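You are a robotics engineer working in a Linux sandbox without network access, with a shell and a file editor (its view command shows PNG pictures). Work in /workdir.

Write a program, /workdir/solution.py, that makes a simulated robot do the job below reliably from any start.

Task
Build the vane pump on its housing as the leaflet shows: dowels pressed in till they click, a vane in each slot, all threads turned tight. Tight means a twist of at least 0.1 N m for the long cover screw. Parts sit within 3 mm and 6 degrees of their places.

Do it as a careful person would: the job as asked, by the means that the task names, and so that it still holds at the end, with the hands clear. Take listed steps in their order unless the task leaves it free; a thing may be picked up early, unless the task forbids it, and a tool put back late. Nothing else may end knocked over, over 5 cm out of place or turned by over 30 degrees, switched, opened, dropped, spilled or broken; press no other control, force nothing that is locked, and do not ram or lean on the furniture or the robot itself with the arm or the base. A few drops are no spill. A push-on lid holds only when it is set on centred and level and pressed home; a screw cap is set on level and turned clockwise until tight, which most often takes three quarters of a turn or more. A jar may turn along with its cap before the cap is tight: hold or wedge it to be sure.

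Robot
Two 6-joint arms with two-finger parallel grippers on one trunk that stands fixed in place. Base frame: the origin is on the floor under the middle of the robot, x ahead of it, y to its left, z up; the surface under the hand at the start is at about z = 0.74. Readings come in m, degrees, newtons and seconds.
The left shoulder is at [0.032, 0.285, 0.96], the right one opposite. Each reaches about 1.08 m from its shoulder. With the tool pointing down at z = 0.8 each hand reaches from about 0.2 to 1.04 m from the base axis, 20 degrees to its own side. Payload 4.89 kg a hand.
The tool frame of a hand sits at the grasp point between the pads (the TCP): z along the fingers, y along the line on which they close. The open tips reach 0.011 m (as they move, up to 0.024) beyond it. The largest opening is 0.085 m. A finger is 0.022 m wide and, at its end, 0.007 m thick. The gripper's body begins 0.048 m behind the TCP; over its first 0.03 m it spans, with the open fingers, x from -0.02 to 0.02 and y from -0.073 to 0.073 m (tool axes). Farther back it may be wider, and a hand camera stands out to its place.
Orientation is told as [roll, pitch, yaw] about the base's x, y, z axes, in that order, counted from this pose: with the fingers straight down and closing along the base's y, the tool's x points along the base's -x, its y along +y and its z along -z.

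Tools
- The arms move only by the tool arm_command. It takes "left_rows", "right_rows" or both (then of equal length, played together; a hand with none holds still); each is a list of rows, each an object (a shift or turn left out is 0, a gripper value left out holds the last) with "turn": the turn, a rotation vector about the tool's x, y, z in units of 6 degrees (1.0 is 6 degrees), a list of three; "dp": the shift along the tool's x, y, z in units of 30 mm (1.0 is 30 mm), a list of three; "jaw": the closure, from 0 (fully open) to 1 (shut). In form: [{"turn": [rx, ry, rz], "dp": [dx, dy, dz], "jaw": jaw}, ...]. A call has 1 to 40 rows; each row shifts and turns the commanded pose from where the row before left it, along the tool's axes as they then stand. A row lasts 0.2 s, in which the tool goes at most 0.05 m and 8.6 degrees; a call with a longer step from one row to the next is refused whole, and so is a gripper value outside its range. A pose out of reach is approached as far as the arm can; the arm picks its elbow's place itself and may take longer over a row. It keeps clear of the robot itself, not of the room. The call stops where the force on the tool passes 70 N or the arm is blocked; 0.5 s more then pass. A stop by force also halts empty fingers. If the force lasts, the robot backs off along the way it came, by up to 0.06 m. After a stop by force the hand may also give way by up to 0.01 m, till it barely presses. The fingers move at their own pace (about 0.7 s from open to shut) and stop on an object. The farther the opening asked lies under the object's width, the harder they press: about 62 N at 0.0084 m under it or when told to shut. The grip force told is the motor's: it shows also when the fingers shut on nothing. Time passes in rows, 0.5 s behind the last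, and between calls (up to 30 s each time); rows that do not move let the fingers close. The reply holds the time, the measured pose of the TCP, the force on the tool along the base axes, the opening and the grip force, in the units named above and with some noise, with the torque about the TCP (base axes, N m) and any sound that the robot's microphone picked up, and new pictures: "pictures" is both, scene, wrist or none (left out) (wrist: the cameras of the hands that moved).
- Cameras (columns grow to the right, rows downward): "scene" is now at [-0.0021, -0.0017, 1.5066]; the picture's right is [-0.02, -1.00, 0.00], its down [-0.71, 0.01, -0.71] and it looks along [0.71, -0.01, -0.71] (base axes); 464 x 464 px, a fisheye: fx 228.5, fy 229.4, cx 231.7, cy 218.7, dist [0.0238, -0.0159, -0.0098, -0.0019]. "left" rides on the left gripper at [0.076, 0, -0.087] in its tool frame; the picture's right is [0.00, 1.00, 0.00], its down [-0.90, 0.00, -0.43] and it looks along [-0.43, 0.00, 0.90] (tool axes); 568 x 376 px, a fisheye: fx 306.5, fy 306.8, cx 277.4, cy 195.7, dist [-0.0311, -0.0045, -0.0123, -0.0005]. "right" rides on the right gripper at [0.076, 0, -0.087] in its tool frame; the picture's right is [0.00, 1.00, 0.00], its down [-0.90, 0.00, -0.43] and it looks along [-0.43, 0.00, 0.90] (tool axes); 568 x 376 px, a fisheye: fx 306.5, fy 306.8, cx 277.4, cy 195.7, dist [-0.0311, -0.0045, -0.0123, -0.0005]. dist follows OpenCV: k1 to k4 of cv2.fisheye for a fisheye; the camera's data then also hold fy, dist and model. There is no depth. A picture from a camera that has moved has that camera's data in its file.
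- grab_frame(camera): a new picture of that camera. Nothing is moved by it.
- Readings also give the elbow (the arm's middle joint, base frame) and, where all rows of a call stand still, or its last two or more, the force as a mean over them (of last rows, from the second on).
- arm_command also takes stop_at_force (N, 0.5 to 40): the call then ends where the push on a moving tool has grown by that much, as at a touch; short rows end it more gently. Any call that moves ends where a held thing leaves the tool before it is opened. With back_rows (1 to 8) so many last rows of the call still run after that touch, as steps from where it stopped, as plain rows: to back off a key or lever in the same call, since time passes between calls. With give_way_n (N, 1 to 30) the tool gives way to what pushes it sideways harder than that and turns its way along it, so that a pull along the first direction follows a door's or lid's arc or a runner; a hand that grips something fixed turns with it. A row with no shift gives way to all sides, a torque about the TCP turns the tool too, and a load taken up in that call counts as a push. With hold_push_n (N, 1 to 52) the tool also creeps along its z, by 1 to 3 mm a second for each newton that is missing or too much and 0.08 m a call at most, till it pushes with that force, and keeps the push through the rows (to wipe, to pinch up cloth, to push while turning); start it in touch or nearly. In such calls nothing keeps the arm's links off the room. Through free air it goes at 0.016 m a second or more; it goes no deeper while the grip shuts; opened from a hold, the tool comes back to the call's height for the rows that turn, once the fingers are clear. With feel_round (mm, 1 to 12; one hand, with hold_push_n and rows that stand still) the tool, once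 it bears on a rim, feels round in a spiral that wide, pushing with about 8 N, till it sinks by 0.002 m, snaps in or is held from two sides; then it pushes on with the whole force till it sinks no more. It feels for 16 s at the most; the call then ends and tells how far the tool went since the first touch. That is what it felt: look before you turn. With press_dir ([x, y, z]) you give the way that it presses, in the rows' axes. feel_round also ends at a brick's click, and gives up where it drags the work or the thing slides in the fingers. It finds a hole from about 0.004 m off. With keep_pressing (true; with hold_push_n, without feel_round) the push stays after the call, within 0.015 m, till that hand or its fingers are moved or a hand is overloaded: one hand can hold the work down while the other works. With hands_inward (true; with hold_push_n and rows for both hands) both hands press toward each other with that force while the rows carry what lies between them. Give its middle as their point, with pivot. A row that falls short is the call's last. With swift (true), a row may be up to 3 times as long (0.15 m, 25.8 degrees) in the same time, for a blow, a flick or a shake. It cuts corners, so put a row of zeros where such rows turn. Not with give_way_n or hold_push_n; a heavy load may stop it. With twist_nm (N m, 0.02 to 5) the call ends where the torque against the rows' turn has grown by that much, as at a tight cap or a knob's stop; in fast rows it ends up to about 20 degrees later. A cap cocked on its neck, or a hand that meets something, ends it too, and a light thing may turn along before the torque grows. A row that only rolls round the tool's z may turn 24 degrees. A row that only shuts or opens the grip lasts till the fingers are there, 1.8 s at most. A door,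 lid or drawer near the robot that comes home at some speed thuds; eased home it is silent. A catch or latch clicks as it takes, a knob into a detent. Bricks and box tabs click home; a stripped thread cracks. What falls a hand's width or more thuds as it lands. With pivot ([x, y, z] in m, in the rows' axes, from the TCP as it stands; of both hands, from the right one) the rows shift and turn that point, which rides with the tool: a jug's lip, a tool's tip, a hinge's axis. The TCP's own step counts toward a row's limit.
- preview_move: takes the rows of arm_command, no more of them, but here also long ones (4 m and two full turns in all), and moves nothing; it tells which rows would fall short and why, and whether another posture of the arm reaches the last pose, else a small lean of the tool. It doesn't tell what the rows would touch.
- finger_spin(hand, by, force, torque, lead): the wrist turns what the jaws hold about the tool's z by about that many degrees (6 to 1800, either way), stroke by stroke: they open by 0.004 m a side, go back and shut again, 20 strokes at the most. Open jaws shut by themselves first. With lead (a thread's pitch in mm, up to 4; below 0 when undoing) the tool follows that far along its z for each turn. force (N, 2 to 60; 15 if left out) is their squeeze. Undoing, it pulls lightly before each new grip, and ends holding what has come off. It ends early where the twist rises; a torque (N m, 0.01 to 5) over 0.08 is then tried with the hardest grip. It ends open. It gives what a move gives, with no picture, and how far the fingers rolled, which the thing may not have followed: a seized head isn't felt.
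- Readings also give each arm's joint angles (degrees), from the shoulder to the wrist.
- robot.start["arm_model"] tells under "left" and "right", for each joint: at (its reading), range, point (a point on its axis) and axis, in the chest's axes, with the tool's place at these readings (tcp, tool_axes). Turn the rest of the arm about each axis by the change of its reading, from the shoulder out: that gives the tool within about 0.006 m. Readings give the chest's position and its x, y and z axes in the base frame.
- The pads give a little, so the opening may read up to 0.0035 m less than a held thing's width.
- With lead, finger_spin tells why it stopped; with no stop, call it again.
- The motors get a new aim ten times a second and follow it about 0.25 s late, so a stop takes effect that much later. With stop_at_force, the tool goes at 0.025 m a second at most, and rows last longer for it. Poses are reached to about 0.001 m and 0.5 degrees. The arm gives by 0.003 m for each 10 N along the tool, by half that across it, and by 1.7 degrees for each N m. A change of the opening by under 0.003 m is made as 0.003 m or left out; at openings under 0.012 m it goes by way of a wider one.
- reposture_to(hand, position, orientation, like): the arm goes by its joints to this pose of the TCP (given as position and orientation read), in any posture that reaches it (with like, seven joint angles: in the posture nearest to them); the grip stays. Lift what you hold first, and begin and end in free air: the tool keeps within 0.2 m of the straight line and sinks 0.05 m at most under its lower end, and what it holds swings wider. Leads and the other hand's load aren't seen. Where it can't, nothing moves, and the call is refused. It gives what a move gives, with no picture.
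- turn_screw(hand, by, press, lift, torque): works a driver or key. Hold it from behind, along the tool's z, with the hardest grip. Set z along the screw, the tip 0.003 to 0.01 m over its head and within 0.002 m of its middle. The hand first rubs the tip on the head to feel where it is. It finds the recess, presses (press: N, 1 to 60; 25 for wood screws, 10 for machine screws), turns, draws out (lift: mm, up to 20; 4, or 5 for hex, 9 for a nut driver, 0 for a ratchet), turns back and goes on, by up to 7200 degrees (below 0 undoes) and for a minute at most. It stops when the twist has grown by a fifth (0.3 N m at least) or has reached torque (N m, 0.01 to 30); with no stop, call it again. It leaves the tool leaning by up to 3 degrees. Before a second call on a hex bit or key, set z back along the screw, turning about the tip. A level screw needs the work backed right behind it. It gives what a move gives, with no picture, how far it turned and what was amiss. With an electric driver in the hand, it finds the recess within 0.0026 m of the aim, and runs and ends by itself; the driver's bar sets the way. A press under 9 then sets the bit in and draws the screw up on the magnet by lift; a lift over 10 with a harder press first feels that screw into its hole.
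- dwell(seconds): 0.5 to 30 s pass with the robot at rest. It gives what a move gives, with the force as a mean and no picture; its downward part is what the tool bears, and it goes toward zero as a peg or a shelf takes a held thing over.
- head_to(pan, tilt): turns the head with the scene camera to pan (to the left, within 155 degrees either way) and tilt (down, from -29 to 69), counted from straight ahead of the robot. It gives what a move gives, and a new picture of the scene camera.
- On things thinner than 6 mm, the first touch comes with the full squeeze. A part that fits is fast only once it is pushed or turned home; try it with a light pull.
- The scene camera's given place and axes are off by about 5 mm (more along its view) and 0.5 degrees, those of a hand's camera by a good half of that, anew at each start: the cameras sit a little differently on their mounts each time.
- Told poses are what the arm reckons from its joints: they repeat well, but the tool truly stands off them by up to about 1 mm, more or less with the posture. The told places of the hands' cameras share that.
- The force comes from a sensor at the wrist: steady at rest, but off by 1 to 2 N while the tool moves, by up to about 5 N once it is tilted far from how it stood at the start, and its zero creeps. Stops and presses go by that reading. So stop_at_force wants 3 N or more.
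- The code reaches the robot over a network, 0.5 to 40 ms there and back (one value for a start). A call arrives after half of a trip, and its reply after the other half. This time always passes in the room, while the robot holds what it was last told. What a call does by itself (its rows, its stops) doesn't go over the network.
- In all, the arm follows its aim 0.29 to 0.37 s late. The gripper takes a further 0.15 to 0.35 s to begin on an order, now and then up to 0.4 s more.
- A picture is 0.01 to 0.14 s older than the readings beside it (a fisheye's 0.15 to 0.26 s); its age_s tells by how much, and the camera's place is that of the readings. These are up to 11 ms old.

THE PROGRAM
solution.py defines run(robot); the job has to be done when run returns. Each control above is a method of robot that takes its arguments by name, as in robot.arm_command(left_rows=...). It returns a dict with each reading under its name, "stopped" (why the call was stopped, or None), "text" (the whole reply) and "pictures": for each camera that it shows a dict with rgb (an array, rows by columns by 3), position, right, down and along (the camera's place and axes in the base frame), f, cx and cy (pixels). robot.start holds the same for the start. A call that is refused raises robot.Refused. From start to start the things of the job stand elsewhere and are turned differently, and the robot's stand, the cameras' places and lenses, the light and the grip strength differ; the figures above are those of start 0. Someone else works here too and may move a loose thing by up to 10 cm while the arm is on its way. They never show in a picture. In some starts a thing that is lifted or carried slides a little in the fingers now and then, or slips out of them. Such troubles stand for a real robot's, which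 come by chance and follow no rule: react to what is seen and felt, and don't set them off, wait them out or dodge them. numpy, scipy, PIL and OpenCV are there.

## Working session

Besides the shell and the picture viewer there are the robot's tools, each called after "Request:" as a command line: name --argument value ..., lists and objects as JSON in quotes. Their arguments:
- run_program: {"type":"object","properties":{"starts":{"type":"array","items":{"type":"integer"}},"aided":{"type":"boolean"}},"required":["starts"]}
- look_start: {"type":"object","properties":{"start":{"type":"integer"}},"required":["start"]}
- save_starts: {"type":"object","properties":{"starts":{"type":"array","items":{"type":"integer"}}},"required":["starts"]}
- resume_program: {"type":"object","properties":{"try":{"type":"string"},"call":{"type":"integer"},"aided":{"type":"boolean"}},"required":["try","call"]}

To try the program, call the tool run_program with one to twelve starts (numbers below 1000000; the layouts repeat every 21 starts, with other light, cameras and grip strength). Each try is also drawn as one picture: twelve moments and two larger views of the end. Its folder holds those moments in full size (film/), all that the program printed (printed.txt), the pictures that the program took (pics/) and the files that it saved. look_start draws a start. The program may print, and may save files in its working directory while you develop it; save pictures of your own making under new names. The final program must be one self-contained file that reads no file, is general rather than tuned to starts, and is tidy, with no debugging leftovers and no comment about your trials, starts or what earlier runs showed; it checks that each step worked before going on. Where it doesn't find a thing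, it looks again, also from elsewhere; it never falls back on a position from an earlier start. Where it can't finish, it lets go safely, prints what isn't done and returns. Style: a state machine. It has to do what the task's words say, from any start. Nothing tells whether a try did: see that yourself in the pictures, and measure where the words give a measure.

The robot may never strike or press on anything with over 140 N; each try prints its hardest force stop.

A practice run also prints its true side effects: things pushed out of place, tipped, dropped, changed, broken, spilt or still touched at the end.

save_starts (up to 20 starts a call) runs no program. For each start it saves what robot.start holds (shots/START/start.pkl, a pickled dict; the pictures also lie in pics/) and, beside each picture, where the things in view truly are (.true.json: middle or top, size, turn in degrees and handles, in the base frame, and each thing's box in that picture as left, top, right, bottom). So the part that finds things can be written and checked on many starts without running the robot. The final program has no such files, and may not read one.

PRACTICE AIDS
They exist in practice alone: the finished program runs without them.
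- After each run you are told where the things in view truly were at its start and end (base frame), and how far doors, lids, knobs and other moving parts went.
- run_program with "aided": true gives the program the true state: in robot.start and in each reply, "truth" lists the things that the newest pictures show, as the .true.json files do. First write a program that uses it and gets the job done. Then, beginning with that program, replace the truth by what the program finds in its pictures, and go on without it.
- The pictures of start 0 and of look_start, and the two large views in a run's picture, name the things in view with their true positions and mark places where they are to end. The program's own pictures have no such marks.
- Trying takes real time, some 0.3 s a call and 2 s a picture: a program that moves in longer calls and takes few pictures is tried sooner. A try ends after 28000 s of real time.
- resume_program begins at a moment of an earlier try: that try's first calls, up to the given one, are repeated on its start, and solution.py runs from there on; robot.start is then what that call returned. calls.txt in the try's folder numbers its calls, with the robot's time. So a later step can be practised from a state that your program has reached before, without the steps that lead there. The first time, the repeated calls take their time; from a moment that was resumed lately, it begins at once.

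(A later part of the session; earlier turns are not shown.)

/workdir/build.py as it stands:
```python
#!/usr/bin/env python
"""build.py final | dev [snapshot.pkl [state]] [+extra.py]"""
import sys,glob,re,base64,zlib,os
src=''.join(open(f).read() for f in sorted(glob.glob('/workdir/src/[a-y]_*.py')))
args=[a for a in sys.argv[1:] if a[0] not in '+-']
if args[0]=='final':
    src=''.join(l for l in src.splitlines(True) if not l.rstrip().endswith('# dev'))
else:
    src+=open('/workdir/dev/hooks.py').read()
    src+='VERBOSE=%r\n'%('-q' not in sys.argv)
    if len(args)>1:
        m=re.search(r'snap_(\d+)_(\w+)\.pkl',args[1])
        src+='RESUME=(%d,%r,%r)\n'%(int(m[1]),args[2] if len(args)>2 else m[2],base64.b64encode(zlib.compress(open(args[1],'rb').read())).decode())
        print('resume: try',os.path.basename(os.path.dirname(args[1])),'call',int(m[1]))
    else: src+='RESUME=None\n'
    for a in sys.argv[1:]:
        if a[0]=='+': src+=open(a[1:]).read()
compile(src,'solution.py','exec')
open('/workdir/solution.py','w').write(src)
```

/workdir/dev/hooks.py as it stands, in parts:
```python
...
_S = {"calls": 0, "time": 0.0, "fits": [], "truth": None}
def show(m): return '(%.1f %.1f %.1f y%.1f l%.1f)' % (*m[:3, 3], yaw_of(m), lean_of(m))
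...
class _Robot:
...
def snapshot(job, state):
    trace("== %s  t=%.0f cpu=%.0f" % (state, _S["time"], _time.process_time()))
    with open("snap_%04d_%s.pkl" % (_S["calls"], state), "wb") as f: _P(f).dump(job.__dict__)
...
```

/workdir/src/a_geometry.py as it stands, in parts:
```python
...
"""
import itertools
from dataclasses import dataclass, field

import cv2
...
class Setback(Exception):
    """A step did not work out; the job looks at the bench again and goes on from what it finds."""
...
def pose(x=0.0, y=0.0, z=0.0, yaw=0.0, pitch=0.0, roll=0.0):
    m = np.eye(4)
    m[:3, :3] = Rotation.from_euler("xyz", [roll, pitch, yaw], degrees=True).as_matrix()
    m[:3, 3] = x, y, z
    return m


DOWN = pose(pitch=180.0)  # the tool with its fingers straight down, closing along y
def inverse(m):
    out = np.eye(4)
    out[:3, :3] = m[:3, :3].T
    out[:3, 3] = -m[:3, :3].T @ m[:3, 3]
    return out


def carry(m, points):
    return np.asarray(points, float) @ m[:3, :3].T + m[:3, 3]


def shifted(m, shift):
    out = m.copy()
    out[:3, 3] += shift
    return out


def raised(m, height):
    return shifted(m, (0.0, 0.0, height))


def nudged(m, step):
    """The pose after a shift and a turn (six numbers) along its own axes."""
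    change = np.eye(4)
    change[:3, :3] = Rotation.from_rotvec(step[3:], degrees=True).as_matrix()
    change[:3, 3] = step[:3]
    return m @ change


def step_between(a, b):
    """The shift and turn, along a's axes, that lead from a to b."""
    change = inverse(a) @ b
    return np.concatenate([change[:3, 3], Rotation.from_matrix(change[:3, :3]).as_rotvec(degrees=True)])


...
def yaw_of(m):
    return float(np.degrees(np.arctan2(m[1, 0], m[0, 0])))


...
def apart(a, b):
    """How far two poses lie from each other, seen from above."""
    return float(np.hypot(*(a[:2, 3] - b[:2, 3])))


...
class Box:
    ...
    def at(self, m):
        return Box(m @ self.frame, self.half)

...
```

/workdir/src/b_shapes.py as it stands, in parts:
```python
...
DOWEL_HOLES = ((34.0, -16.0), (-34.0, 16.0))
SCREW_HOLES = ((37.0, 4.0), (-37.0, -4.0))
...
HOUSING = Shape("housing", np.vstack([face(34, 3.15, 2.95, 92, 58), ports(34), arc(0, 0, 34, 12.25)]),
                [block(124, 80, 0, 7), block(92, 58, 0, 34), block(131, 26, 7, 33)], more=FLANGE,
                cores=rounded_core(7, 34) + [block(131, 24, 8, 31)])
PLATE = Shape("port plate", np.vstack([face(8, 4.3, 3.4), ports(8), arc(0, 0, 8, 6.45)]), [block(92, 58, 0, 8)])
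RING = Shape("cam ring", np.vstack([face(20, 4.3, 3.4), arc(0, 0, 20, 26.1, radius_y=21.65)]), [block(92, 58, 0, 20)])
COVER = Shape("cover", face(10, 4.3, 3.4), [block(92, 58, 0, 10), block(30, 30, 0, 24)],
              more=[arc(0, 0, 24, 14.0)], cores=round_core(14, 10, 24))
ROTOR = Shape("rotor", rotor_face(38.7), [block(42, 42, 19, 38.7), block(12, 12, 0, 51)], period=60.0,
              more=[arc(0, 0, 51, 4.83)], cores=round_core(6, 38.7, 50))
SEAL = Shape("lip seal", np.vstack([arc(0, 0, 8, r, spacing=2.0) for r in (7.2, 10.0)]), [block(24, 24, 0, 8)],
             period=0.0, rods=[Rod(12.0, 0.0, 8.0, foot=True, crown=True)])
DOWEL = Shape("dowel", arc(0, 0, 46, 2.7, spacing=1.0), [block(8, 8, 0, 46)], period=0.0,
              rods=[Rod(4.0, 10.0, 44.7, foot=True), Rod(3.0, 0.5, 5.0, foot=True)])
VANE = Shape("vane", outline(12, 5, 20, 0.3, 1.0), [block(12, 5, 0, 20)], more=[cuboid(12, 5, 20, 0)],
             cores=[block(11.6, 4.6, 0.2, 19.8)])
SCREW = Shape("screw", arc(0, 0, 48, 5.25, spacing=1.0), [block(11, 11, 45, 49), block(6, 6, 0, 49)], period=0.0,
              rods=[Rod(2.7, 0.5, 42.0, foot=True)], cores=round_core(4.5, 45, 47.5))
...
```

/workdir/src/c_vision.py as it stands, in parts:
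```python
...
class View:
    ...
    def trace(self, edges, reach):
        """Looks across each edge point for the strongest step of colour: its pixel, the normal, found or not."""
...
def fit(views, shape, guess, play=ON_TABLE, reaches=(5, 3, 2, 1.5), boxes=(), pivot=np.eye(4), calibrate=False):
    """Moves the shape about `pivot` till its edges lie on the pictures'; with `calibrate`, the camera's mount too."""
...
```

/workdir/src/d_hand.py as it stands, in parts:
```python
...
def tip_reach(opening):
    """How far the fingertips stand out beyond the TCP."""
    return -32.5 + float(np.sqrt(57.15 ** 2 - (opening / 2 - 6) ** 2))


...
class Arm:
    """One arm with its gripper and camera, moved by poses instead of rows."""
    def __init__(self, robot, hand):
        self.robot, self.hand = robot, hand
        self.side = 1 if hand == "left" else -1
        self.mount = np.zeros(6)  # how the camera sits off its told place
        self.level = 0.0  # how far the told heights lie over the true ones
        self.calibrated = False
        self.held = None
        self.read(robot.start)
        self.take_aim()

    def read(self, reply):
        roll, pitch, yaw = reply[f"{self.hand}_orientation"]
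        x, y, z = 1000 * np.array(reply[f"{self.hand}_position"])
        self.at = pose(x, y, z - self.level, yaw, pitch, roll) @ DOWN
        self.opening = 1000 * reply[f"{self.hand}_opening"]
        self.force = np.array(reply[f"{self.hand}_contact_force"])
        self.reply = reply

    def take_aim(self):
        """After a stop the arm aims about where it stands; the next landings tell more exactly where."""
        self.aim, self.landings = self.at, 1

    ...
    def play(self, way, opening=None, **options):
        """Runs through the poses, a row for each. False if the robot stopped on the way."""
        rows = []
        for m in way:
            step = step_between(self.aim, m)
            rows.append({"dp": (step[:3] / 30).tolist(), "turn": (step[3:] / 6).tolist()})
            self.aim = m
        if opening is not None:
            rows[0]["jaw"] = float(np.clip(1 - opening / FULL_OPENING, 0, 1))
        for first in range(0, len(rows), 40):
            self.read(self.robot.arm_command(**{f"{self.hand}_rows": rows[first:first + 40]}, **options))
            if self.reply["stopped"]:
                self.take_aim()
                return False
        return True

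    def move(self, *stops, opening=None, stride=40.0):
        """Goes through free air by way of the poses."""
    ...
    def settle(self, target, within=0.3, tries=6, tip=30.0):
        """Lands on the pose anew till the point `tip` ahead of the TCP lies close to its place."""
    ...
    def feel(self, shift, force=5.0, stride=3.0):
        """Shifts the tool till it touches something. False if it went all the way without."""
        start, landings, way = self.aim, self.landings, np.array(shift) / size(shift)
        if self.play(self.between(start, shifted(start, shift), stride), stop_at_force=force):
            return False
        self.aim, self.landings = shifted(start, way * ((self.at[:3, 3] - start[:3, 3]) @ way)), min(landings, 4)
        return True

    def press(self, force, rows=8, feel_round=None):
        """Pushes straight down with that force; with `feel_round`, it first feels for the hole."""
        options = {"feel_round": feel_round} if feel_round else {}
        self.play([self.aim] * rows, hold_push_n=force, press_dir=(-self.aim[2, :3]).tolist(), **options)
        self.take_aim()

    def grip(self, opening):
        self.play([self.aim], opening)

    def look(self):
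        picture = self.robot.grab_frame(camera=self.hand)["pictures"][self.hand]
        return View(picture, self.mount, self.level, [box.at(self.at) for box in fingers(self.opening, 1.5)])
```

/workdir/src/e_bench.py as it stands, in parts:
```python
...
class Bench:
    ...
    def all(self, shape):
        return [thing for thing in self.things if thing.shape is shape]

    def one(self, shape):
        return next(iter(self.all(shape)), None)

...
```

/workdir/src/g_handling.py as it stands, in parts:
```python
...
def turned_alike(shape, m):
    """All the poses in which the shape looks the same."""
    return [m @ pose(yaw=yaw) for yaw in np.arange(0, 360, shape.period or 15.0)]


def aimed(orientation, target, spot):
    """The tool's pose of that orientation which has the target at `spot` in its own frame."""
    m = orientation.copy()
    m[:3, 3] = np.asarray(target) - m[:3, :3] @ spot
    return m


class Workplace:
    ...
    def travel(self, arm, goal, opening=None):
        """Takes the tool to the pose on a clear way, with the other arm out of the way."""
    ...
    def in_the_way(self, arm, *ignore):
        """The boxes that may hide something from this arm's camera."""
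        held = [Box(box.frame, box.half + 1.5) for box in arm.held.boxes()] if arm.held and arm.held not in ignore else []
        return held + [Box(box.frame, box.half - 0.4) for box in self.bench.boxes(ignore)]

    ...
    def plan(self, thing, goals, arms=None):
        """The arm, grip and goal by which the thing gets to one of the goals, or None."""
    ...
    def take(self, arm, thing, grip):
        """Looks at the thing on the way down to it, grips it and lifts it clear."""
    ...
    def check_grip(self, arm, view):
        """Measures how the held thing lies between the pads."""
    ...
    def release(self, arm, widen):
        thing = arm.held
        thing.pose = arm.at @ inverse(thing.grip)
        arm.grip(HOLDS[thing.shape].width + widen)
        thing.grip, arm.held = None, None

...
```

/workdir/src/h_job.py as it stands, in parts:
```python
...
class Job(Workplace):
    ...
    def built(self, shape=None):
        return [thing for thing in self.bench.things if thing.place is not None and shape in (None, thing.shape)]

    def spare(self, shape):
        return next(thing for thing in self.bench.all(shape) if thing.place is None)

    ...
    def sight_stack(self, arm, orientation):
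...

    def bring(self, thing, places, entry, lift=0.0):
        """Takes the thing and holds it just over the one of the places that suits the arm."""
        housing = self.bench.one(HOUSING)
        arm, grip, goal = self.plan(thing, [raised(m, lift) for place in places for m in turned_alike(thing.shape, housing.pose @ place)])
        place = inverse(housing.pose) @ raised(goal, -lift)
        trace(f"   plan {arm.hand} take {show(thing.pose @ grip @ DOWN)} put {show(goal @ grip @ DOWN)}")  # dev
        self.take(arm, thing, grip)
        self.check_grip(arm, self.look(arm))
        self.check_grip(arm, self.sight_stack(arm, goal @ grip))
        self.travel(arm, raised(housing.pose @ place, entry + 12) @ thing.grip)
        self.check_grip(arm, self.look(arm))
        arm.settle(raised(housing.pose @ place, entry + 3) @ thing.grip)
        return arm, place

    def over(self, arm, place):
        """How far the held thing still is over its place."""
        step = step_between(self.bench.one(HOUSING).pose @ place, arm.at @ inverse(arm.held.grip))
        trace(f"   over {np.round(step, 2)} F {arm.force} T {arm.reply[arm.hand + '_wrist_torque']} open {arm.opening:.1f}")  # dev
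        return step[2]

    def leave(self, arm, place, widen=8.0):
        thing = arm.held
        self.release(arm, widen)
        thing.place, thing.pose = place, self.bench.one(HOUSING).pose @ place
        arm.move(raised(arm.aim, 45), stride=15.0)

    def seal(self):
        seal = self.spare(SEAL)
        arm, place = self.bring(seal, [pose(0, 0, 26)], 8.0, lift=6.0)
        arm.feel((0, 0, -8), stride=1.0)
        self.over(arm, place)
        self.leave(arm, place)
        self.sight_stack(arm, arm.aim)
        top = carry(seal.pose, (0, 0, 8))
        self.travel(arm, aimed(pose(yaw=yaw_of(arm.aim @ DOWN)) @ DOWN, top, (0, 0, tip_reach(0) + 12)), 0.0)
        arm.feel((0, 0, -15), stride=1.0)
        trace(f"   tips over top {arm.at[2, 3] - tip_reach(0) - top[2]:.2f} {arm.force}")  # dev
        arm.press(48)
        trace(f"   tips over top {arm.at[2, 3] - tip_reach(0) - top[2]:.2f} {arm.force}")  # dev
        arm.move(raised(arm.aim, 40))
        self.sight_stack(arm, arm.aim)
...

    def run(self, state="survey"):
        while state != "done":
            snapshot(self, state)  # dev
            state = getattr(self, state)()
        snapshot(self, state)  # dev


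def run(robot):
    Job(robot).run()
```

```bash
cd /workdir; python - <<'E'
p='src/d_hand.py'; s=open(p).read()
a=s.index("    def press(self, force"); b=s.index("    def grip(self, opening)")
s=s[:a]+'''    def press(self, force, rows=8, feel_round=None):
        """Pushes down with that force, giving way to the sides or feeling round for a hole, and eases off again."""
        down = (-self.aim[2, :3]).tolist()
        options = {"feel_round": feel_round} if feel_round else {"give_way_n": 2}
        self.play([self.aim] * rows, hold_push_n=force, press_dir=down, **options)
        self.play([self.aim] * 8, hold_push_n=2, press_dir=down, give_way_n=1)
        self.take_aim()

    def push_straight(self, limit):
        """Pushes down with the fingertips till a click or that force. The arm bends sideways as the load grows,
        so each step first brings the tips back over the point that they touched."""
        start, tip, clicks = self.aim, (0, 0, tip_reach(self.opening)), self.clicks
        touched = carry(self.at, tip)
        for _ in range(16):
            step = np.append((touched - carry(self.at, tip))[:2], -2.5)
            if not self.play([shifted(self.aim, step / 2)] + [shifted(self.aim, step)] * 3):
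                break
            trace(f"      push {np.round(carry(self.at, tip) - touched, 1)} {self.force}")  # dev
            if self.clicks > clicks or self.force[2] > limit:
                break
        self.move(raised(start, 3.0), stride=5.0)

'''+s[b:]
s=s.replace('''        self.held = None
        self.read(robot.start)''','''        self.held = None
        self.clicks = 0
        self.read(robot.start)''')
s=s.replace('''**options))
            if self.reply["stopped"]:''','''**options))
            self.clicks += len(re.findall(r"heard:.*(?:snap|click)", self.reply["text"]))
            if self.reply["stopped"]:''')
open(p,'w').write(s)
p='src/a_geometry.py'; s=open(p).read()
s=s.replace("import itertools\n","import itertools\nimport re\n")
open(p,'w').write(s)

p='src/h_job.py'; s=open(p).read()
a=s.index("    def bring(self, thing, places"); b=s.index("    def run(self, state")
s=s[:a]+'''    def bring(self, thing, places, entry, lift=0.0):
        """Takes the thing and holds it over that one of the places which suits the arm. `entry` is how high over its
        place it first meets the pump, `lift` how high over it the fingers let go."""
        housing = self.bench.one(HOUSING)
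        arm, grip, goal = self.plan(thing, [raised(housing.pose @ place, lift) for place in places])
        place = inverse(housing.pose) @ raised(goal, -lift)
        trace(f"   plan {arm.hand} take {show(thing.pose @ grip @ DOWN)} put {show(goal @ grip @ DOWN)}")  # dev
        self.take(arm, thing, grip)
        view = self.sight_stack(arm, goal @ grip)
        self.check_grip(arm, view)
        if thing.shape is VANE:
            place = min(self.free_slots(arm, view), key=lambda m: apart(m, place))
        self.travel(arm, raised(housing.pose @ place, entry + 10) @ thing.grip)
        self.check_grip(arm, self.look(arm))
        return arm, place

    def over(self, arm, place):
        """How far the held thing still is over its place."""
        step = step_between(self.bench.one(HOUSING).pose @ place, arm.at @ inverse(arm.held.grip))
        trace(f"   over {np.round(step, 2)} F {arm.force} T {arm.reply[arm.hand + '_wrist_torque']} open {arm.opening:.1f}")  # dev
        return step[2]

    def lower(self, arm, place, entry, rest, force):
        """Feels the held thing into the pump till it is `rest` over its place, trying round about where it catches."""
        goal = self.bench.one(HOUSING).pose @ place @ arm.held.grip
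        for attempt in range(7):
            aside = min(attempt, 1) * np.array([np.cos(2.4 * attempt), np.sin(2.4 * attempt), 0.0])
            arm.settle(raised(shifted(goal, 0.8 * aside), entry + 3))
            touched = arm.feel((0, 0, rest - entry - 4.5), force=min(force, 6.0), stride=1.5)
            if touched and self.over(arm, place) > rest + 1.0:
                arm.press(force)
            if self.over(arm, place) < rest + 1.0:
                return
            arm.move(raised(arm.aim, entry + 3 - self.over(arm, place)), stride=5.0)
        raise Setback(f"the {arm.held.shape.name} does not go in")

    def leave(self, arm, place, widen=8.0):
        thing = arm.held
        self.release(arm, widen)
        thing.place, thing.pose = place, self.bench.one(HOUSING).pose @ place
        arm.move(raised(arm.aim, 45), stride=15.0)

    def touch(self, arm, point, above):
        """Sets the shut fingertips on the pump over that point; tells how far over it they meet something."""
        upright = pose(yaw=yaw_of(arm.aim @ DOWN)) @ DOWN
        hover = aimed(upright, point, (0, 0, tip_reach(0) + above))
        self.travel(arm, raised(hover, 10), 0.0)
        arm.settle(hover, within=0.6)
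        arm.feel((0, 0, -above - 3), force=4.0, stride=1.2)
        return self.tips_over(arm, point)

    def tips_over(self, arm, point):
        trace(f"   tips over {np.round(carry(arm.at, (0, 0, tip_reach(0))) - point, 2)} {arm.force}")  # dev
        return arm.at[2, 3] - tip_reach(0) - point[2]

    def seal(self):
        seal = self.spare(SEAL)
        arm, place = self.bring(seal, turned_alike(SEAL, pose(0, 0, 26)), 8.0, lift=6.0)
        arm.settle(raised(self.bench.one(HOUSING).pose @ place, 11) @ seal.grip)
        arm.feel((0, 0, -5), force=3.5, stride=0.7)
        self.over(arm, place)
        self.leave(arm, place)
        top = carry(seal.pose, (0, 0, 8))
        if self.touch(arm, top, 12.0) > 1.0:
            arm.press(12, feel_round=2)
        self.tips_over(arm, top)
        arm.move(raised(arm.aim, 40))
        return "dowel"

    def dowel(self):
        dowel = self.spare(DOWEL)
        x, y = DOWEL_HOLES[len(self.built(DOWEL))]
        arm, place = self.bring(dowel, turned_alike(DOWEL, pose(x, y, 24)), 10.0, lift=4.0)
        clicks = arm.clicks
        self.lower(arm, place, 10.0, 7.0, 14.0)
        if arm.clicks == clicks:
            arm.press(24)
            self.over(arm, place)
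        self.leave(arm, place)
        top = carry(dowel.pose, (0, 0, 46))
        if arm.clicks == clicks:
            self.touch(arm, top, 10.0)
            arm.push_straight(58.0)
            arm.feel((0, 0, -10), force=4.0, stride=1.2)
            self.tips_over(arm, top)
            arm.move(raised(arm.aim, 30))
        return "dowel" if len(self.built(DOWEL)) < 2 else "plate"

    def layer(self, shape, height, entry):
        arm, place = self.bring(self.spare(shape), turned_alike(shape, pose(0, 0, height)), entry)
        self.lower(arm, place, entry, 0.0, 10.0)
        self.leave(arm, place)
        return arm

    def plate(self):
        self.layer(PLATE, 34.0, 36.0)
        return "ring"

    def ring(self):
        self.layer(RING, 42.0, 28.0)
        return "rotor"

    def rotor(self):
        arm = self.layer(ROTOR, 23.0, 20.0)
        self.free_slots(arm, self.sight_stack(arm, arm.aim))
        return "vane"

    def free_slots(self, arm=None, view=None):
        """The places of the missing vanes; with a view, it first measures how the rotor stands."""
        housing, rotor = self.bench.one(HOUSING), self.bench.one(ROTOR)
        if view:
            boxes = self.in_the_way(arm, *self.built(), housing)
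            match = fit([view], ROTOR, rotor.pose, play=(1, 1, 0.3, 0.05, 0.05, 10), reaches=(4, 3, 2, 1.5), boxes=boxes)
            trace(f"   rotor {np.round(step_between(rotor.pose, match.pose), 2)}")  # dev
            rotor.pose = pose(*match.pose[:2, 3], rotor.pose[2, 3], yaw_of(match.pose))
            rotor.place = inverse(housing.pose) @ rotor.pose
        slots = [m @ pose(15.0, 0, 19) for m in turned_alike(ROTOR, rotor.place)]
        return [slot for slot in slots if all(apart(slot, vane.place) > 7 for vane in self.built(VANE))]

    def vane(self):
        vane = self.spare(VANE)
        arm, place = self.bring(vane, self.free_slots(), 20.0, lift=10.0)
        self.lower(arm, place, 20.0, 10.0, 5.0)
        self.leave(arm, place)
        return "vane" if len(self.built(VANE)) < 6 else "cover"

    def cover(self):
        self.layer(COVER, 62.0, 12.0)
        return "screw"

    def screw(self):
        screw = self.spare(SCREW)
        x, y = SCREW_HOLES[len(self.built(SCREW))]
        arm, place = self.bring(screw, turned_alike(SCREW, pose(x, y, 27)), 45.0, lift=7.0)
        self.lower(arm, place, 45.0, 7.0, 6.0)
        snapshot(self, "inserted")  # dev
        return "done"

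'''+s[b:]
open(p,'w').write(s)
E
cat > dev/x1.py <<'E'
_ri=Arm.read
def _r(self,reply):
    if not hasattr(self,'clicks'): self.clicks=0
    _ri(self,reply)
Arm.read=_r
E
./build.py dev runs/015_start0/snap_0081_seal.pkl +dev/x1.py
```

```text
resume: try 015_start0 call 81
```

Request:
resume_program --try "015_start0" --call 81

```text
start 0: the program ran to its end; ended at 403 s after 136 calls; force stops 0; side effects: vp rotor is still touched; picture: runs/019_start0/film.png
truly, at the start (base frame, m): vane pump housing middle [0.76, -0.256, 0.757], turned -158.0 degrees; lip seal middle [0.979, 0.449, 0.744], turned 163.0 degrees; bronze port plate middle [0.737, 0.361, 0.744], turned -107.0 degrees; cam ring middle [0.747, -0.01, 0.75], turned -33.0 degrees; slotted rotor middle [0.715, 0.138, 0.765], turned 98.0 degrees; carbon vane middle [0.84, -0.08, 0.754], turned 0.0 degrees; carbon vane middle [0.84, -0.12, 0.754], turned 0.0 degrees; carbon vane middle [0.84, -0.16, 0.754], turned 0.0 degrees; carbon vane middle [0.88, -0.08, 0.754], turned 0.0 degrees; carbon vane middle [0.88, -0.12, 0.754], turned 0.0 degrees; carbon vane middle [0.88, -0.16, 0.754], turned 0.0 degrees; vane pump cover middle [0.838, 0.147, 0.752], turned -127.0 degrees; stepped dowel middle [0.87, 0.358, 0.776], turned -90.0 degrees; stepped dowel middle [0.87, 0.324, 0.776], turned -90.0 degrees; long cover screw middle [0.87, -0.23, 0.768], turned -90.0 degrees; long cover screw middle [0.87, -0.27, 0.768], turned -90.0 degrees
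truly, at the end (base frame, m): vane pump housing middle [0.703, -0.122, 0.757], turned 150.0 degrees; bronze port plate middle [0.703, -0.122, 0.778], turned 150.0 degrees; cam ring middle [0.703, -0.123, 0.792], turned -30.0 degrees; slotted rotor middle [0.733, -0.14, 0.862], turned 90.0 degrees; carbon vane middle [0.84, -0.08, 0.754], turned 0.0 degrees; carbon vane middle [0.84, -0.12, 0.754], turned 0.0 degrees; carbon vane middle [0.84, -0.16, 0.754], turned 0.0 degrees; carbon vane middle [0.88, -0.08, 0.754], turned 0.0 degrees; carbon vane middle [0.88, -0.12, 0.754], turned 0.0 degrees; carbon vane middle [0.88, -0.16, 0.754], turned 0.0 degrees; vane pump cover middle [0.838, 0.147, 0.752], turned -127.0 degrees; stepped dowel middle [0.682, -0.092, 0.787], turned -138.0 degrees; stepped dowel middle [0.725, -0.153, 0.787], turned -139.0 degrees; long cover screw middle [0.87, -0.23, 0.768], turned -90.0 degrees; electric cross screwdriver middle [0.85, -0.371, 0.899], turned 0.0 degrees; vane pump leaflet middle [1.071, 0.089, 0.873], turned -78.0 degrees
truly, parts that move: way bar (green end pushed in: it drives in; red: o slides from -5 (shut) to 5 (open) mm: 5 at the start, 5 to 5 on the way, 5 at the end; electric cross screwdriver shaft turns from 0 (shut) to 360 (open) degrees: 0 at the start, 0 to 0 on the way, 0 at the end
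l0.0)
 195       fit#20 cam ring sup 0.98 seen 1.00
 195    locate cam ring (745.8 -10.3 740.2 y147.3 l0.0) moved [-0.76 -1.09  1.47] sup 0.98
 197       fit#21 cam ring sup 0.94 seen 1.00
 197    locate cam ring (745.9 -10.3 740.4 y147.4 l0.0) moved [-0.11 -0.15  0.02] sup 0.94
 197    settle 0 miss 0.54 [ 0.42  0.4  -0.13  0.1   0.    0.06]
 199    gripped cam ring opening 58.0 off [0.17 0.   0.37 0.   0.   0.  ] F [-2.2  0.6  3.6]
 202       fit#22 stack sup 0.88 seen 0.47
 202    stack [ 0.09 -0.54 -0.01  0.   -0.    0.04]
 202       fit#23 cam ring sup 0.73 seen 0.91
 202    in hand [-0.44 -0.62 -0.13 -0.06 -0.3   0.08] 0.73
 204       fit#24 cam ring sup 0.78 seen 0.91
 204    in hand [-0.08 -0.4  -0.22 -0.04 -0.17  0.12] 0.78
 205    settle 0 miss 0.17 [-0.22 -0.09  0.3  -0.1   0.1   0.14]
 206    over [-0.39 -0.05  0.4  -0.1   0.   -0.14] F [-1.1  1.   0.5] T [-0.08, -0.09, 0.03] open 58.0
 208 == rotor  t=391 cpu=3
 208    plan left take (713.8 136.6 804.9 y-22.5 l0.0) put (702.4 -122.9 827.8 y-29.9 l0.0)
 210       fit#25 rotor sup 0.92 seen 0.98
 210    locate rotor (714.8 137.3 740.0 y37.7 l0.0) moved [ 1.19 -0.04  0.17] sup 0.92
 212       fit#26 rotor sup 0.94 seen 0.81
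 212    locate rotor (714.7 137.4 740.0 y37.8 l0.0) moved [0.03 0.12 0.1 ] sup 0.94
 212    settle 0 miss 0.11 [ 0.01 -0.    0.92  0.2  -0.1   0.17]
 214    gripped rotor opening 12.0 off [-0.12 -0.    0.62  0.   -0.1   0.  ] F [ 0.5 -0.1  0.3]
 217       fit#27 stack sup 0.81 seen 0.73
 217    stack [ 0.03 -0.09  0.09  0.02  0.01 -0.2 ]
 217       fit#28 rotor sup 0.38 seen 0.41
 217    in hand [-0.25 -0.25 -0.01  0.03 -0.08 -0.01] 0.38
Traceback (most recent call last):
  File "solution.py", line 1370, in run
    job.run(RESUME[1])
    ~~~~~~~^^^^^^^^^^^
  File "solution.py", line 1307, in run
    state = getattr(self, state)()
  File "solution.py", line 1269, in rotor
    arm = self.layer(ROTOR, 23.0, 20.0)
  File "solution.py", line 1255, in layer
    arm, place = self.bring(self.spare(shape), turned_alike(shape, pose(0, 0, height)), entry)
                 ~~~~~~~~~~^^^^^^^^^^^^^^^^^^^^^^^^^^^^^^^^^^^^^^^^^^^^^^^^^^^^^^^^^^^^^^^^^^^
  File "solution.py", line 1178, in bring
    self.travel(arm, raised(housing.pose @ place, entry + 10) @ thing.grip)
    ~~~~~~~~~~~^^^^^^^^^^^^^^^^^^^^^^^^^^^^^^^^^^^^^^^^^^^^^^^^^^^^^^^^^^^^
  File "solution.py", line 941, in travel
    raise Setback(f"the {arm.hand} arm has no clear way")
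<run_path>.Setback: the left arm has no clear way
```

```bash
cd /workdir; grep -v "fit#" runs/019_start0/printed.txt | cut -c1-170
```

```text
  81 == seal  t=0 cpu=1
  81    plan left take (975.0 447.7 767.9 y-0.0 l6.0) put (700.3 -120.7 799.8 y-29.9 l6.0)
  83    locate lip seal (978.5 447.8 740.0 y-0.0 l0.0) moved [0.96 0.09 0.  ] sup 0.87
  85    locate lip seal (978.7 448.1 740.0 y-0.0 l0.0) moved [ 0.22  0.24 -0.  ] sup 0.57
  86    settle 0 miss 0.31 [ 0.26 -0.17  0.09 -0.2   0.1   0.  ]
  88    gripped lip seal opening 23.2 off [ 0.38 -0.    0.28 -0.    0.   -0.  ] F [ 0.3 -0.1  0.1]
  91    stack [-0.04  0.19 -0.11 -0.    0.   -0.  ]
  91    in hand [-0.26 -0.25  0.   -0.02  0.25  0.  ] 0.38
  93    in hand [-0.54 -0.36 -0.02 -0.02  0.19  0.  ] 0.52
  97    settle 3 miss 0.40 [-0.22 -0.29 -0.38  0.08 -0.1  -0.21]
  98    over [-0.05 -0.25  7.71 -0.1  -0.1   0.21] F [ 0.2 -0.2  1.6] T [0.04, 0.03, 0.01] open 23.2
 102    settle 0 miss 0.21 [-0.02  0.36 -0.9   0.3  -0.   -0.19]
 103    tips over [ 0.04 -0.11  7.9 ] [0.1 0.3 0.2]
 104       [arm_command] stopped in row 8 (left hand): it sank and bears again, or is held from two sides; the commanded pose is now the measured one the left tool went s
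 105    tips over [1.06 2.21 1.6 ] [0.6 0.3 2.2]
 106 == dowel  t=202 cpu=1
 106    plan left take (868.0 323.7 792.6 y8.8 l0.0) put (724.1 -152.6 807.6 y-34.9 l0.0)
 108    locate dowel rack (869.2 369.2 740.2 y89.9 l0.0) moved [-0.51 -0.28  1.1 ] sup 0.96
 110    locate dowel (869.7 323.2 753.0 y89.9 l0.0) moved [ 0.02 -0.61  0.  ] sup 0.97
 111    settle 0 miss 0.41 [ 0.45 -0.02  0.08 -0.2  -0.1  -0.  ]
 113    gripped dowel opening 7.6 off [-0.27  0.   -0.12 -0.   -0.1  -0.  ] F [ 0.   1.  -0.1]
 116    stack [ 0.24 -0.4   0.07  0.   -0.    0.03]
 116    in hand [0. 0. 0. 0. 0. 0.] 0.00
 118    in hand [-0.07  0.03 -0.01 -0.01  0.16  0.  ] 0.26
 121    settle 2 miss 0.31 [ 0.41  0.01 -0.3   0.1  -0.2   0.01]
 122    over [ 0.38  0.33  8.7  -0.21  0.06 -0.01] F [0.9 1.4 0.1] T [-0.21, 0.1, 0.01] open 7.6
 124    over [ 0.58  0.27  5.81  0.52 -0.62 -0.01] F [1.1 0.  2.3] T [-0.03, 0.1, 0.0] open 7.6
 126    over [ 0.77  0.28  4.4   0.12 -0.69 -0.01] F [0.3 0.5 3.1] T [-0.01, 0.07, 0.03] open 7.6
 130    settle 0 miss 0.32 [ 0.09  0.28  0.5  -0.    0.1   0.  ]
 131    tips over [0.15 0.31 5.  ] [ 1.1 -0.1  1.2]
 132       push [ 0.1 -0.  -0.1] [0.5 0.  3.8]
 133       push [-0.1 -0.2 -0.3] [1.2 0.2 9.2]
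 134       push [ 0.3 -0.8 -0.3] [ 1.  -1.  12.6]
 135       push [ 0.3 -0.7 -0.4] [ 0.8 -0.8 17.7]
 136       push [ 0.3  0.5 -0.7] [ 0.8 -1.1 21.1]
 137       push [ 0.1  0.5 -0.8] [ 0.4 -0.4 26.5]
 138       push [ 0.7 -1.1 -0.8] [ 0.2 -1.1 29.5]
 139       push [-0.3 -0.4 -4. ] [ 0.  -0.9 27.6]
 140       [arm_command] None heard: snap
 140       push [ 0.3  0.3 -5.4] [ 0.2 -0.7 30.5]
 142    tips over [-0.55 -0.09  0.1 ] [0.7 0.1 0.4]
 143 == dowel  t=265 cpu=2
 143    plan left take (869.2 357.2 792.6 y9.9 l0.0) put (681.1 -91.5 807.6 y-34.9 l0.0)
 145    locate dowel rack (869.5 369.0 740.2 y89.9 l0.0) moved [-0.19 -0.31 -0.05] sup 0.97
 147    locate dowel (869.6 357.0 753.0 y89.9 l0.0) moved [ 0.02 -0.11  0.  ] sup 0.93
 148    settle 1 miss 0.63 [ 0.45 -0.23  0.08  0.3   0.1   0.25]
 150    gripped dowel opening 7.6 off [-0.12 -0.    0.78  0.    0.1   0.  ] F [-0.2  1.8 -0.1]
 153    stack [-0.22  0.37  0.03  0.   -0.   -0.03]
 153    in hand [-0.17 -0.01 -0.01 -0.01 -0.1  -0.  ] 0.22
 155    in hand [-0.36  0.   -0.02  0.    0.01  0.  ] 0.42
 157    settle 1 miss 0.29 [-0.23  0.01  0.1  -0.1  -0.1  -0.02]
 158    over [ 0.2  -0.26  9.   -0.06 -0.21  0.12] F [0.6 0.5 0.6] T [-0.08, 0.1, 0.03] open 7.6
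 160    over [0.39 0.06 5.1  0.1  0.02 0.12] F [ 0.  -0.1  2. ] T [0.05, 0.02, 0.02] open 7.6
 161       [arm_command] None heard: snap
 162    over [ 0.29  0.23  0.    0.35 -0.24  0.12] F [0.8 0.  2.4] T [-0.03, 0.13, 0.01] open 7.6
 164 == plate  t=302 cpu=2
 164    plan left take (736.1 360.8 761.7 y72.6 l0.0) put (702.6 -121.8 795.7 y-29.9 l0.0)
 166    locate port plate (736.1 360.3 740.1 y73.3 l0.0) moved [-0.42 -0.15  0.65] sup 0.98
 168    locate port plate (736.1 360.6 740.1 y73.2 l0.0) moved [ 0.29  0.01 -0.06] sup 0.97
 170    settle 1 miss 0.13 [ 0.05  0.14  0.07  0.1  -0.3  -0.08]
 172    gripped port plate opening 58.0 off [ 0.24  0.    0.47  0.   -0.3  -0.  ] F [ 0.  -0.9  0. ]
 175    stack [ 0.27 -0.48  0.    0.   -0.    0.02]
 175    in hand [-0.11 -0.69 -0.09  0.03  0.09  0.04] 0.87
 177    in hand [-0.1  -0.74 -0.09  0.08 -0.13  0.11] 0.88
 181    settle 3 miss 0.44 [-0.42  0.09  0.   -0.1  -0.    0.21]
 182    over [ 0.22  0.47  1.4   0.1  -0.   -0.21] F [-0.8 -0.1  1.5] T [0.12, -0.04, 0.02] open 58.0
 182    over [ 0.22  0.47  1.4   0.1  -0.   -0.21] F [-0.8 -0.1  1.5] T [0.12, -0.04, 0.02] open 58.0
 185    settle 1 miss 0.33 [ 0.04 -0.11 -1.1   0.4  -0.2  -0.29]
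 186    over [-0.4   0.59  1.8  -0.3  -0.3   0.09] F [ 3.5  0.  -1.2] T [0.0, 0.0, -0.09] open 58.0
 186    over [-0.4   0.59  1.8  -0.3  -0.3   0.09] F [ 3.5  0.  -1.2] T [0.0, 0.0, -0.09] open 58.0
 188    settle 0 miss 0.15 [ 0.23  0.28 -1.4   0.4  -0.2  -0.29]
 189    over [ 0.27 -0.53  9.5  -0.2   0.   -0.01] F [-0.2  0.5 -3.7] T [0.07, 0.06, 0.02] open 58.0
 191    over [-0.16  0.02  0.6  -0.2   0.   -0.01] F [ 0.8 -0.6 -2.5] T [0.06, 0.07, 0.04] open 58.0
 193 == ring  t=367 cpu=3
 193    plan left take (744.5 -10.8 763.9 y-34.1 l0.0) put (702.6 -122.4 805.9 y-29.9 l0.0)
 195    locate cam ring (745.8 -10.3 740.2 y147.3 l0.0) moved [-0.76 -1.09  1.47] sup 0.98
 197    locate cam ring (745.9 -10.3 740.4 y147.4 l0.0) moved [-0.11 -0.15  0.02] sup 0.94
 197    settle 0 miss 0.54 [ 0.42  0.4  -0.13  0.1   0.    0.06]
 199    gripped cam ring opening 58.0 off [0.17 0.   0.37 0.   0.   0.  ] F [-2.2  0.6  3.6]
 202    stack [ 0.09 -0.54 -0.01  0.   -0.    0.04]
 202    in hand [-0.44 -0.62 -0.13 -0.06 -0.3   0.08] 0.73
 204    in hand [-0.08 -0.4  -0.22 -0.04 -0.17  0.12] 0.78
 205    settle 0 miss 0.17 [-0.22 -0.09  0.3  -0.1   0.1   0.14]
 206    over [-0.39 -0.05  0.4  -0.1   0.   -0.14] F [-1.1  1.   0.5] T [-0.08, -0.09, 0.03] open 58.0
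 208 == rotor  t=391 cpu=3
 208    plan left take (713.8 136.6 804.9 y-22.5 l0.0) put (702.4 -122.9 827.8 y-29.9 l0.0)
 210    locate rotor (714.8 137.3 740.0 y37.7 l0.0) moved [ 1.19 -0.04  0.17] sup 0.92
 212    locate rotor (714.7 137.4 740.0 y37.8 l0.0) moved [0.03 0.12 0.1 ] sup 0.94
 212    settle 0 miss 0.11 [ 0.01 -0.    0.92  0.2  -0.1   0.17]
 214    gripped rotor opening 12.0 off [-0.12 -0.    0.62  0.   -0.1   0.  ] F [ 0.5 -0.1  0.3]
 217    stack [ 0.03 -0.09  0.09  0.02  0.01 -0.2 ]
 217    in hand [-0.25 -0.25 -0.01  0.03 -0.08 -0.01] 0.38
Traceback (most recent call last):
  File "solution.py", line 1370, in run
    job.run(RESUME[1])
    ~~~~~~~^^^^^^^^^^^
  File "solution.py", line 1307, in run
    state = getattr(self, state)()
  File "solution.py", line 1269, in rotor
    arm = self.layer(ROTOR, 23.0, 20.0)
  File "solution.py", line 1255, in layer
    arm, place = self.bring(self.spare(shape), turned_alike(shape, pose(0, 0, height)), entry)
                 ~~~~~~~~~~^^^^^^^^^^^^^^^^^^^^^^^^^^^^^^^^^^^^^^^^^^^^^^^^^^^^^^^^^^^^^^^^^^^
  File "solution.py", line 1178, in bring
    self.travel(arm, raised(housing.pose @ place, entry + 10) @ thing.grip)
    ~~~~~~~~~~~^^^^^^^^^^^^^^^^^^^^^^^^^^^^^^^^^^^^^^^^^^^^^^^^^^^^^^^^^^^^
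  File "solution.py", line 941, in travel
    raise Setback(f"the {arm.hand} arm has no clear way")
<run_path>.Setback: the left arm has no clear way
```

```bash
cd /workdir; ls runs | tail -3; git status 2>/dev/null | head -3; cd tools; python dbg.py 019 2 4 5 W=370 C=3 S=4 && echo ok; ls ../runs/019_start0/pics | head -8
```

```text
017_start0
018_start0
019_start0
ok
106_left.json
106_left.png
108_left.json
108_left.png
116_left.json
116_left.png
118_left.json
118_left.png
```

View /workdir/view/a.png

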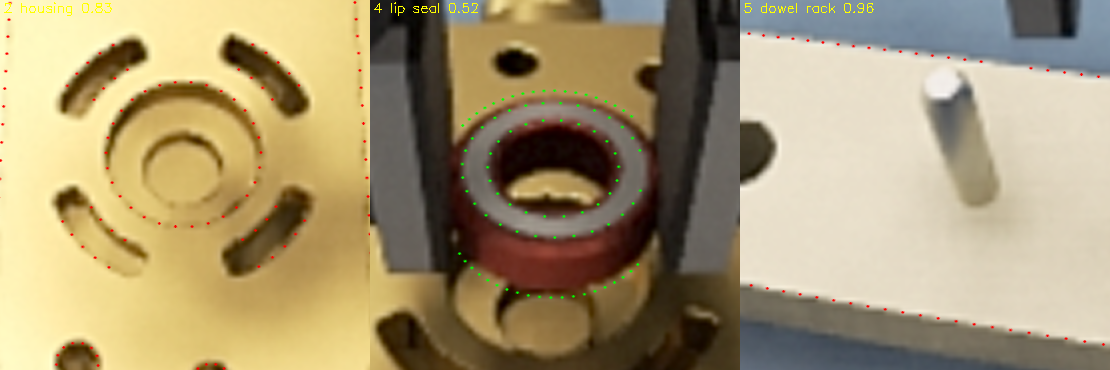

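View /workdir/runs/019_start0/pics/116_left.png

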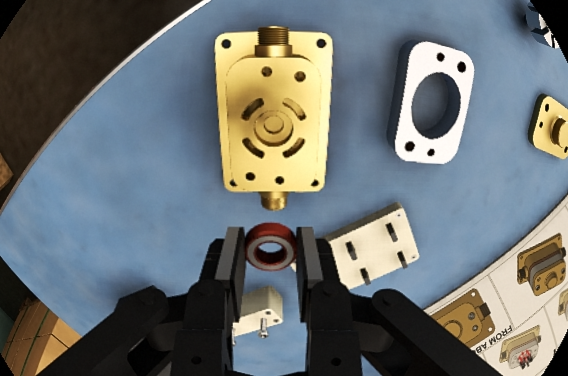

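```bash
cd /workdir; cat > dev/x1.py <<'E'
def tr(name):
    return [ (np.round(1000*np.array(t['centre'])).tolist(), t['yaw'], t['tilt']) for t in (_S['truth'] or []) if name in t['name']]
def run(robot):
    robot=_Robot(robot); arm=Arm(robot,'left'); arm.level=-0.63; arm.read(robot.start); arm.take_aim()
    ref=nudged(arm.at,(0.22,0.29,0.38,0,0,0))   # 3 over entry, on the estimated place
    def pr(t): trace("%s d %s rot %s F %s op %.1f"%(t,np.round((arm.at[:3,3]-ref[:3,3])@(pose(yaw=yaw_of(ref))@pose(roll=180))[:3,:3]-(0,0,3),2),np.round(step_between(ref,arm.at)[3:],1),arm.force,arm.opening))
    def lk(): arm.look(); print('     ',tr('seal'),tr('housing'))
    for dx,dy in [(0,0),(0,.5),(-.5,.5),(.5,.5),(0,1),(0,-.5),(-1,.5),(1,.5),(0,1.5)]:
        tgt=nudged(ref,(dx,dy,0,0,0,0))
        arm.move(raised(tgt,2),tgt); pr('at')
        arm.feel((0,0,-5.5),force=3.5,stride=0.7); pr('   tap')
        arm.move(raised(arm.aim,5))
    lk()
    arm.settle(nudged(ref,(0,0.45,0,0,0,0))); pr('at')
    arm.feel((0,0,-5.5),force=3.5,stride=0.7); pr('   tap')
    arm.press(6); pr('p6'); lk()
    arm.press(10); pr('p10'); lk()
    arm.grip(32); lk()
E
./build.py dev +dev/x1.py
```

```text
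(no output)
```

Request:
resume_program --try "019_start0" --call 97 --aided true

```text
start 0: the program ran to its end; ended at 249 s after 40 calls; force stops 0; side effects: vp housing is still touched; picture: runs/020_start0/film.png
truly, at the start (base frame, m): vane pump housing middle [0.76, -0.256, 0.757], turned -158.0 degrees; lip seal middle [0.979, 0.449, 0.744], turned 163.0 degrees; bronze port plate middle [0.737, 0.361, 0.744], turned -107.0 degrees; cam ring middle [0.747, -0.01, 0.75], turned -33.0 degrees; slotted rotor middle [0.715, 0.138, 0.765], turned 98.0 degrees; carbon vane middle [0.84, -0.08, 0.754], turned 0.0 degrees; carbon vane middle [0.84, -0.12, 0.754], turned 0.0 degrees; carbon vane middle [0.84, -0.16, 0.754], turned 0.0 degrees; carbon vane middle [0.88, -0.08, 0.754], turned 0.0 degrees; carbon vane middle [0.88, -0.12, 0.754], turned 0.0 degrees; carbon vane middle [0.88, -0.16, 0.754], turned 0.0 degrees; vane pump cover middle [0.838, 0.147, 0.752], turned -127.0 degrees; stepped dowel middle [0.87, 0.358, 0.776], turned -90.0 degrees; stepped dowel middle [0.87, 0.324, 0.776], turned -90.0 degrees; long cover screw middle [0.87, -0.23, 0.768], turned -90.0 degrees; long cover screw middle [0.87, -0.27, 0.768], turned -90.0 degrees
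truly, at the end (base frame, m): vane pump housing middle [0.704, -0.121, 0.757], turned 150.0 degrees; lip seal middle [0.704, -0.122, 0.777], turned 134.0 degrees; bronze port plate middle [0.737, 0.361, 0.744], turned -107.0 degrees; cam ring middle [0.747, -0.01, 0.75], turned -33.0 degrees; slotted rotor middle [0.715, 0.138, 0.765], turned 98.0 degrees; carbon vane middle [0.84, -0.08, 0.754], turned 0.0 degrees; carbon vane middle [0.84, -0.12, 0.754], turned 0.0 degrees; carbon vane middle [0.84, -0.16, 0.754], turned 0.0 degrees; carbon vane middle [0.88, -0.08, 0.754], turned 0.0 degrees; carbon vane middle [0.88, -0.12, 0.754], turned 0.0 degrees; carbon vane middle [0.88, -0.16, 0.754], turned 0.0 degrees; vane pump cover middle [0.838, 0.147, 0.752], turned -127.0 degrees; long cover screw middle [0.87, -0.23, 0.768], turned -90.0 degrees; electric cross screwdriver middle [0.85, -0.371, 0.899], turned 0.0 degrees; vane pump leaflet middle [1.071, 0.089, 0.873], turned -78.0 degrees
   1 at d [ 0.23  0.63 -3.6 ] rot [0. 0. 0.] F [ 0.6 -0.4 -0.8] op 23.2
   2    tap d [0.13 0.46 1.1 ] rot [ 0.  -0.1  0. ] F [ 0.4 -0.1  2.1] op 23.2
   4 at d [-0.05  0.33 -2.4 ] rot [0. 0. 0.] F [0.2 0.2 0.2] op 23.2
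   5    tap d [0.08 0.37 0.7 ] rot [0. 0. 0.] F [-0.1 -0.1  0.5] op 23.2
   7 at d [-0.97  0.74 -3.4 ] rot [0. 0. 0.] F [-0.1  0.3 -1. ] op 23.2
   8    tap d [-0.05  0.33  0.7 ] rot [0. 0. 0.] F [ 0.4 -0.1  0.5] op 23.2
  10 at d [ 0.53  1.15 -3.2 ] rot [0. 0. 0.] F [ 0.4 -0.5 -1.2] op 23.2
  11    tap d [0.88 0.95 0.5 ] rot [0. 0. 0.] F [ 0.8  0.  -0.4] op 23.2
  13 at d [ 0.74  0.91 -2.7 ] rot [0. 0. 0.] F [ 0.2 -0.2  0. ] op 23.2
  14    tap d [0.88 0.95 0.5 ] rot [0. 0. 0.] F [ 0.1 -0.5  0.2] op 23.2
  16 at d [ 0.31 -0.45 -3.  ] rot [0. 0. 0.] F [ 0.1 -0.6 -0.4] op 23.2
  17    tap d [ 0.49 -0.33  0.3 ] rot [0. 0. 0.] F [ 0.4 -0.6  0.5] op 23.2
  19 at d [-0.87  0.11 -3.2 ] rot [0. 0. 0.] F [ 0.3  0.3 -0.6] op 23.2
  20    tap d [-0.34  0.84  0.2 ] rot [0. 0. 0.] F [ 0.7 -0.5 -0.3] op 23.2
  22 at d [ 1.28  0.26 -2.6 ] rot [0. 0. 0.] F [-0.4  0.2 -0.7] op 23.2
  23    tap d [1.05 0.05 0.7 ] rot [0. 0. 0.] F [ 0.   0.1 -0.2] op 23.2
  25 at d [-0.01  2.03 -3.4 ] rot [0. 0. 0.] F [ 0.5 -0.4 -0.8] op 23.2
  26    tap d [0.12 1.84 0.1 ] rot [0. 0. 0.] F [0.2 0.2 0.1] op 23.2
      [([704.0, -120.0, 783.0], 134.0, 1)] [([704.0, -121.0, 757.0], 150.0, 0)]
  31    settle 2 miss 0.11 [-0.04  0.1   0.    0.    0.    0.  ]
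  31 at d [-0.04  0.55 -3.  ] rot [0. 0. 0.] F [ 0.1 -0.2 -0.6] op 23.2
  32    tap d [0.04 0.5  1.1 ] rot [0. 0. 0.] F [ 0.3 -0.2  0.4] op 23.2
  34 p6 d [-0.4   0.53  1.8 ] rot [0. 0. 0.] F [-0.1  0.1  2. ] op 23.2
      [([704.0, -122.0, 777.0], 134.0, 1)] [([704.0, -121.0, 757.0], 150.0, 0)]
  37 p10 d [-0.35  0.62  1.8 ] rot [ 0.2 -0.2  0. ] F [0.2 0.  2.5] op 23.2
      [([704.0, -122.0, 777.0], 134.0, 1)] [([704.0, -121.0, 757.0], 150.0, 0)]
      [([704.0, -122.0, 777.0], 134.0, 1)] [([704.0, -121.0, 757.0], 150.0, 0)]
```

```bash
cd /workdir; cat runs/020_start0/printed.txt | cut -c1-170
```

```text
   1 at d [ 0.23  0.63 -3.6 ] rot [0. 0. 0.] F [ 0.6 -0.4 -0.8] op 23.2
   2    tap d [0.13 0.46 1.1 ] rot [ 0.  -0.1  0. ] F [ 0.4 -0.1  2.1] op 23.2
   4 at d [-0.05  0.33 -2.4 ] rot [0. 0. 0.] F [0.2 0.2 0.2] op 23.2
   5    tap d [0.08 0.37 0.7 ] rot [0. 0. 0.] F [-0.1 -0.1  0.5] op 23.2
   7 at d [-0.97  0.74 -3.4 ] rot [0. 0. 0.] F [-0.1  0.3 -1. ] op 23.2
   8    tap d [-0.05  0.33  0.7 ] rot [0. 0. 0.] F [ 0.4 -0.1  0.5] op 23.2
  10 at d [ 0.53  1.15 -3.2 ] rot [0. 0. 0.] F [ 0.4 -0.5 -1.2] op 23.2
  11    tap d [0.88 0.95 0.5 ] rot [0. 0. 0.] F [ 0.8  0.  -0.4] op 23.2
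  13 at d [ 0.74  0.91 -2.7 ] rot [0. 0. 0.] F [ 0.2 -0.2  0. ] op 23.2
  14    tap d [0.88 0.95 0.5 ] rot [0. 0. 0.] F [ 0.1 -0.5  0.2] op 23.2
  16 at d [ 0.31 -0.45 -3.  ] rot [0. 0. 0.] F [ 0.1 -0.6 -0.4] op 23.2
  17    tap d [ 0.49 -0.33  0.3 ] rot [0. 0. 0.] F [ 0.4 -0.6  0.5] op 23.2
  19 at d [-0.87  0.11 -3.2 ] rot [0. 0. 0.] F [ 0.3  0.3 -0.6] op 23.2
  20    tap d [-0.34  0.84  0.2 ] rot [0. 0. 0.] F [ 0.7 -0.5 -0.3] op 23.2
  22 at d [ 1.28  0.26 -2.6 ] rot [0. 0. 0.] F [-0.4  0.2 -0.7] op 23.2
  23    tap d [1.05 0.05 0.7 ] rot [0. 0. 0.] F [ 0.   0.1 -0.2] op 23.2
  25 at d [-0.01  2.03 -3.4 ] rot [0. 0. 0.] F [ 0.5 -0.4 -0.8] op 23.2
  26    tap d [0.12 1.84 0.1 ] rot [0. 0. 0.] F [0.2 0.2 0.1] op 23.2
      [([704.0, -120.0, 783.0], 134.0, 1)] [([704.0, -121.0, 757.0], 150.0, 0)]
  31    settle 2 miss 0.11 [-0.04  0.1   0.    0.    0.    0.  ]
  31 at d [-0.04  0.55 -3.  ] rot [0. 0. 0.] F [ 0.1 -0.2 -0.6] op 23.2
  32    tap d [0.04 0.5  1.1 ] rot [0. 0. 0.] F [ 0.3 -0.2  0.4] op 23.2
  34 p6 d [-0.4   0.53  1.8 ] rot [0. 0. 0.] F [-0.1  0.1  2. ] op 23.2
      [([704.0, -122.0, 777.0], 134.0, 1)] [([704.0, -121.0, 757.0], 150.0, 0)]
  37 p10 d [-0.35  0.62  1.8 ] rot [ 0.2 -0.2  0. ] F [0.2 0.  2.5] op 23.2
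      [([704.0, -122.0, 777.0], 134.0, 1)] [([704.0, -121.0, 757.0], 150.0, 0)]
      [([704.0, -122.0, 777.0], 134.0, 1)] [([704.0, -121.0, 757.0], 150.0, 0)]
```

```bash
cd /workdir; cat > dev/x1.py <<'E'
def tr(name):
    return [ (np.round(1000*np.array(t['centre'])).tolist(), t['yaw'], t['tilt']) for t in (_S['truth'] or []) if name in t['name']]
def run(robot):
    robot=_Robot(robot); arm=Arm(robot,'left'); arm.level=-0.63; arm.read(robot.start); arm.take_aim()
    def lk(): arm.look(); print('     ',tr('seal'),tr('housing'))
    arm.move(raised(arm.aim,30))
    top=np.array([702.5,-122.0,774])
    hover=aimed(pose(yaw=yaw_of(arm.aim@DOWN))@DOWN,top,(0,0.4,tip_reach(0)+12))
    arm.move(raised(hover,10),opening=0); lk(); arm.settle(hover)
    arm.feel((0,0,-15),force=4,stride=1.2)
    print(carry(arm.at,(0,0,tip_reach(0)))-top)
    arm.push_straight(50); lk()
    arm.feel((0,0,-15),force=4,stride=1.2)
    print(carry(arm.at,(0,0,tip_reach(0)))-top)
    arm.move(raised(arm.aim,30)); lk()
E
./build.py dev +dev/x1.py; tail -3 runs/020_start0/calls.txt
```

```text
135 248.1 s grab_frame
136 249.4 s arm_command
137 249.4 s grab_frame
```

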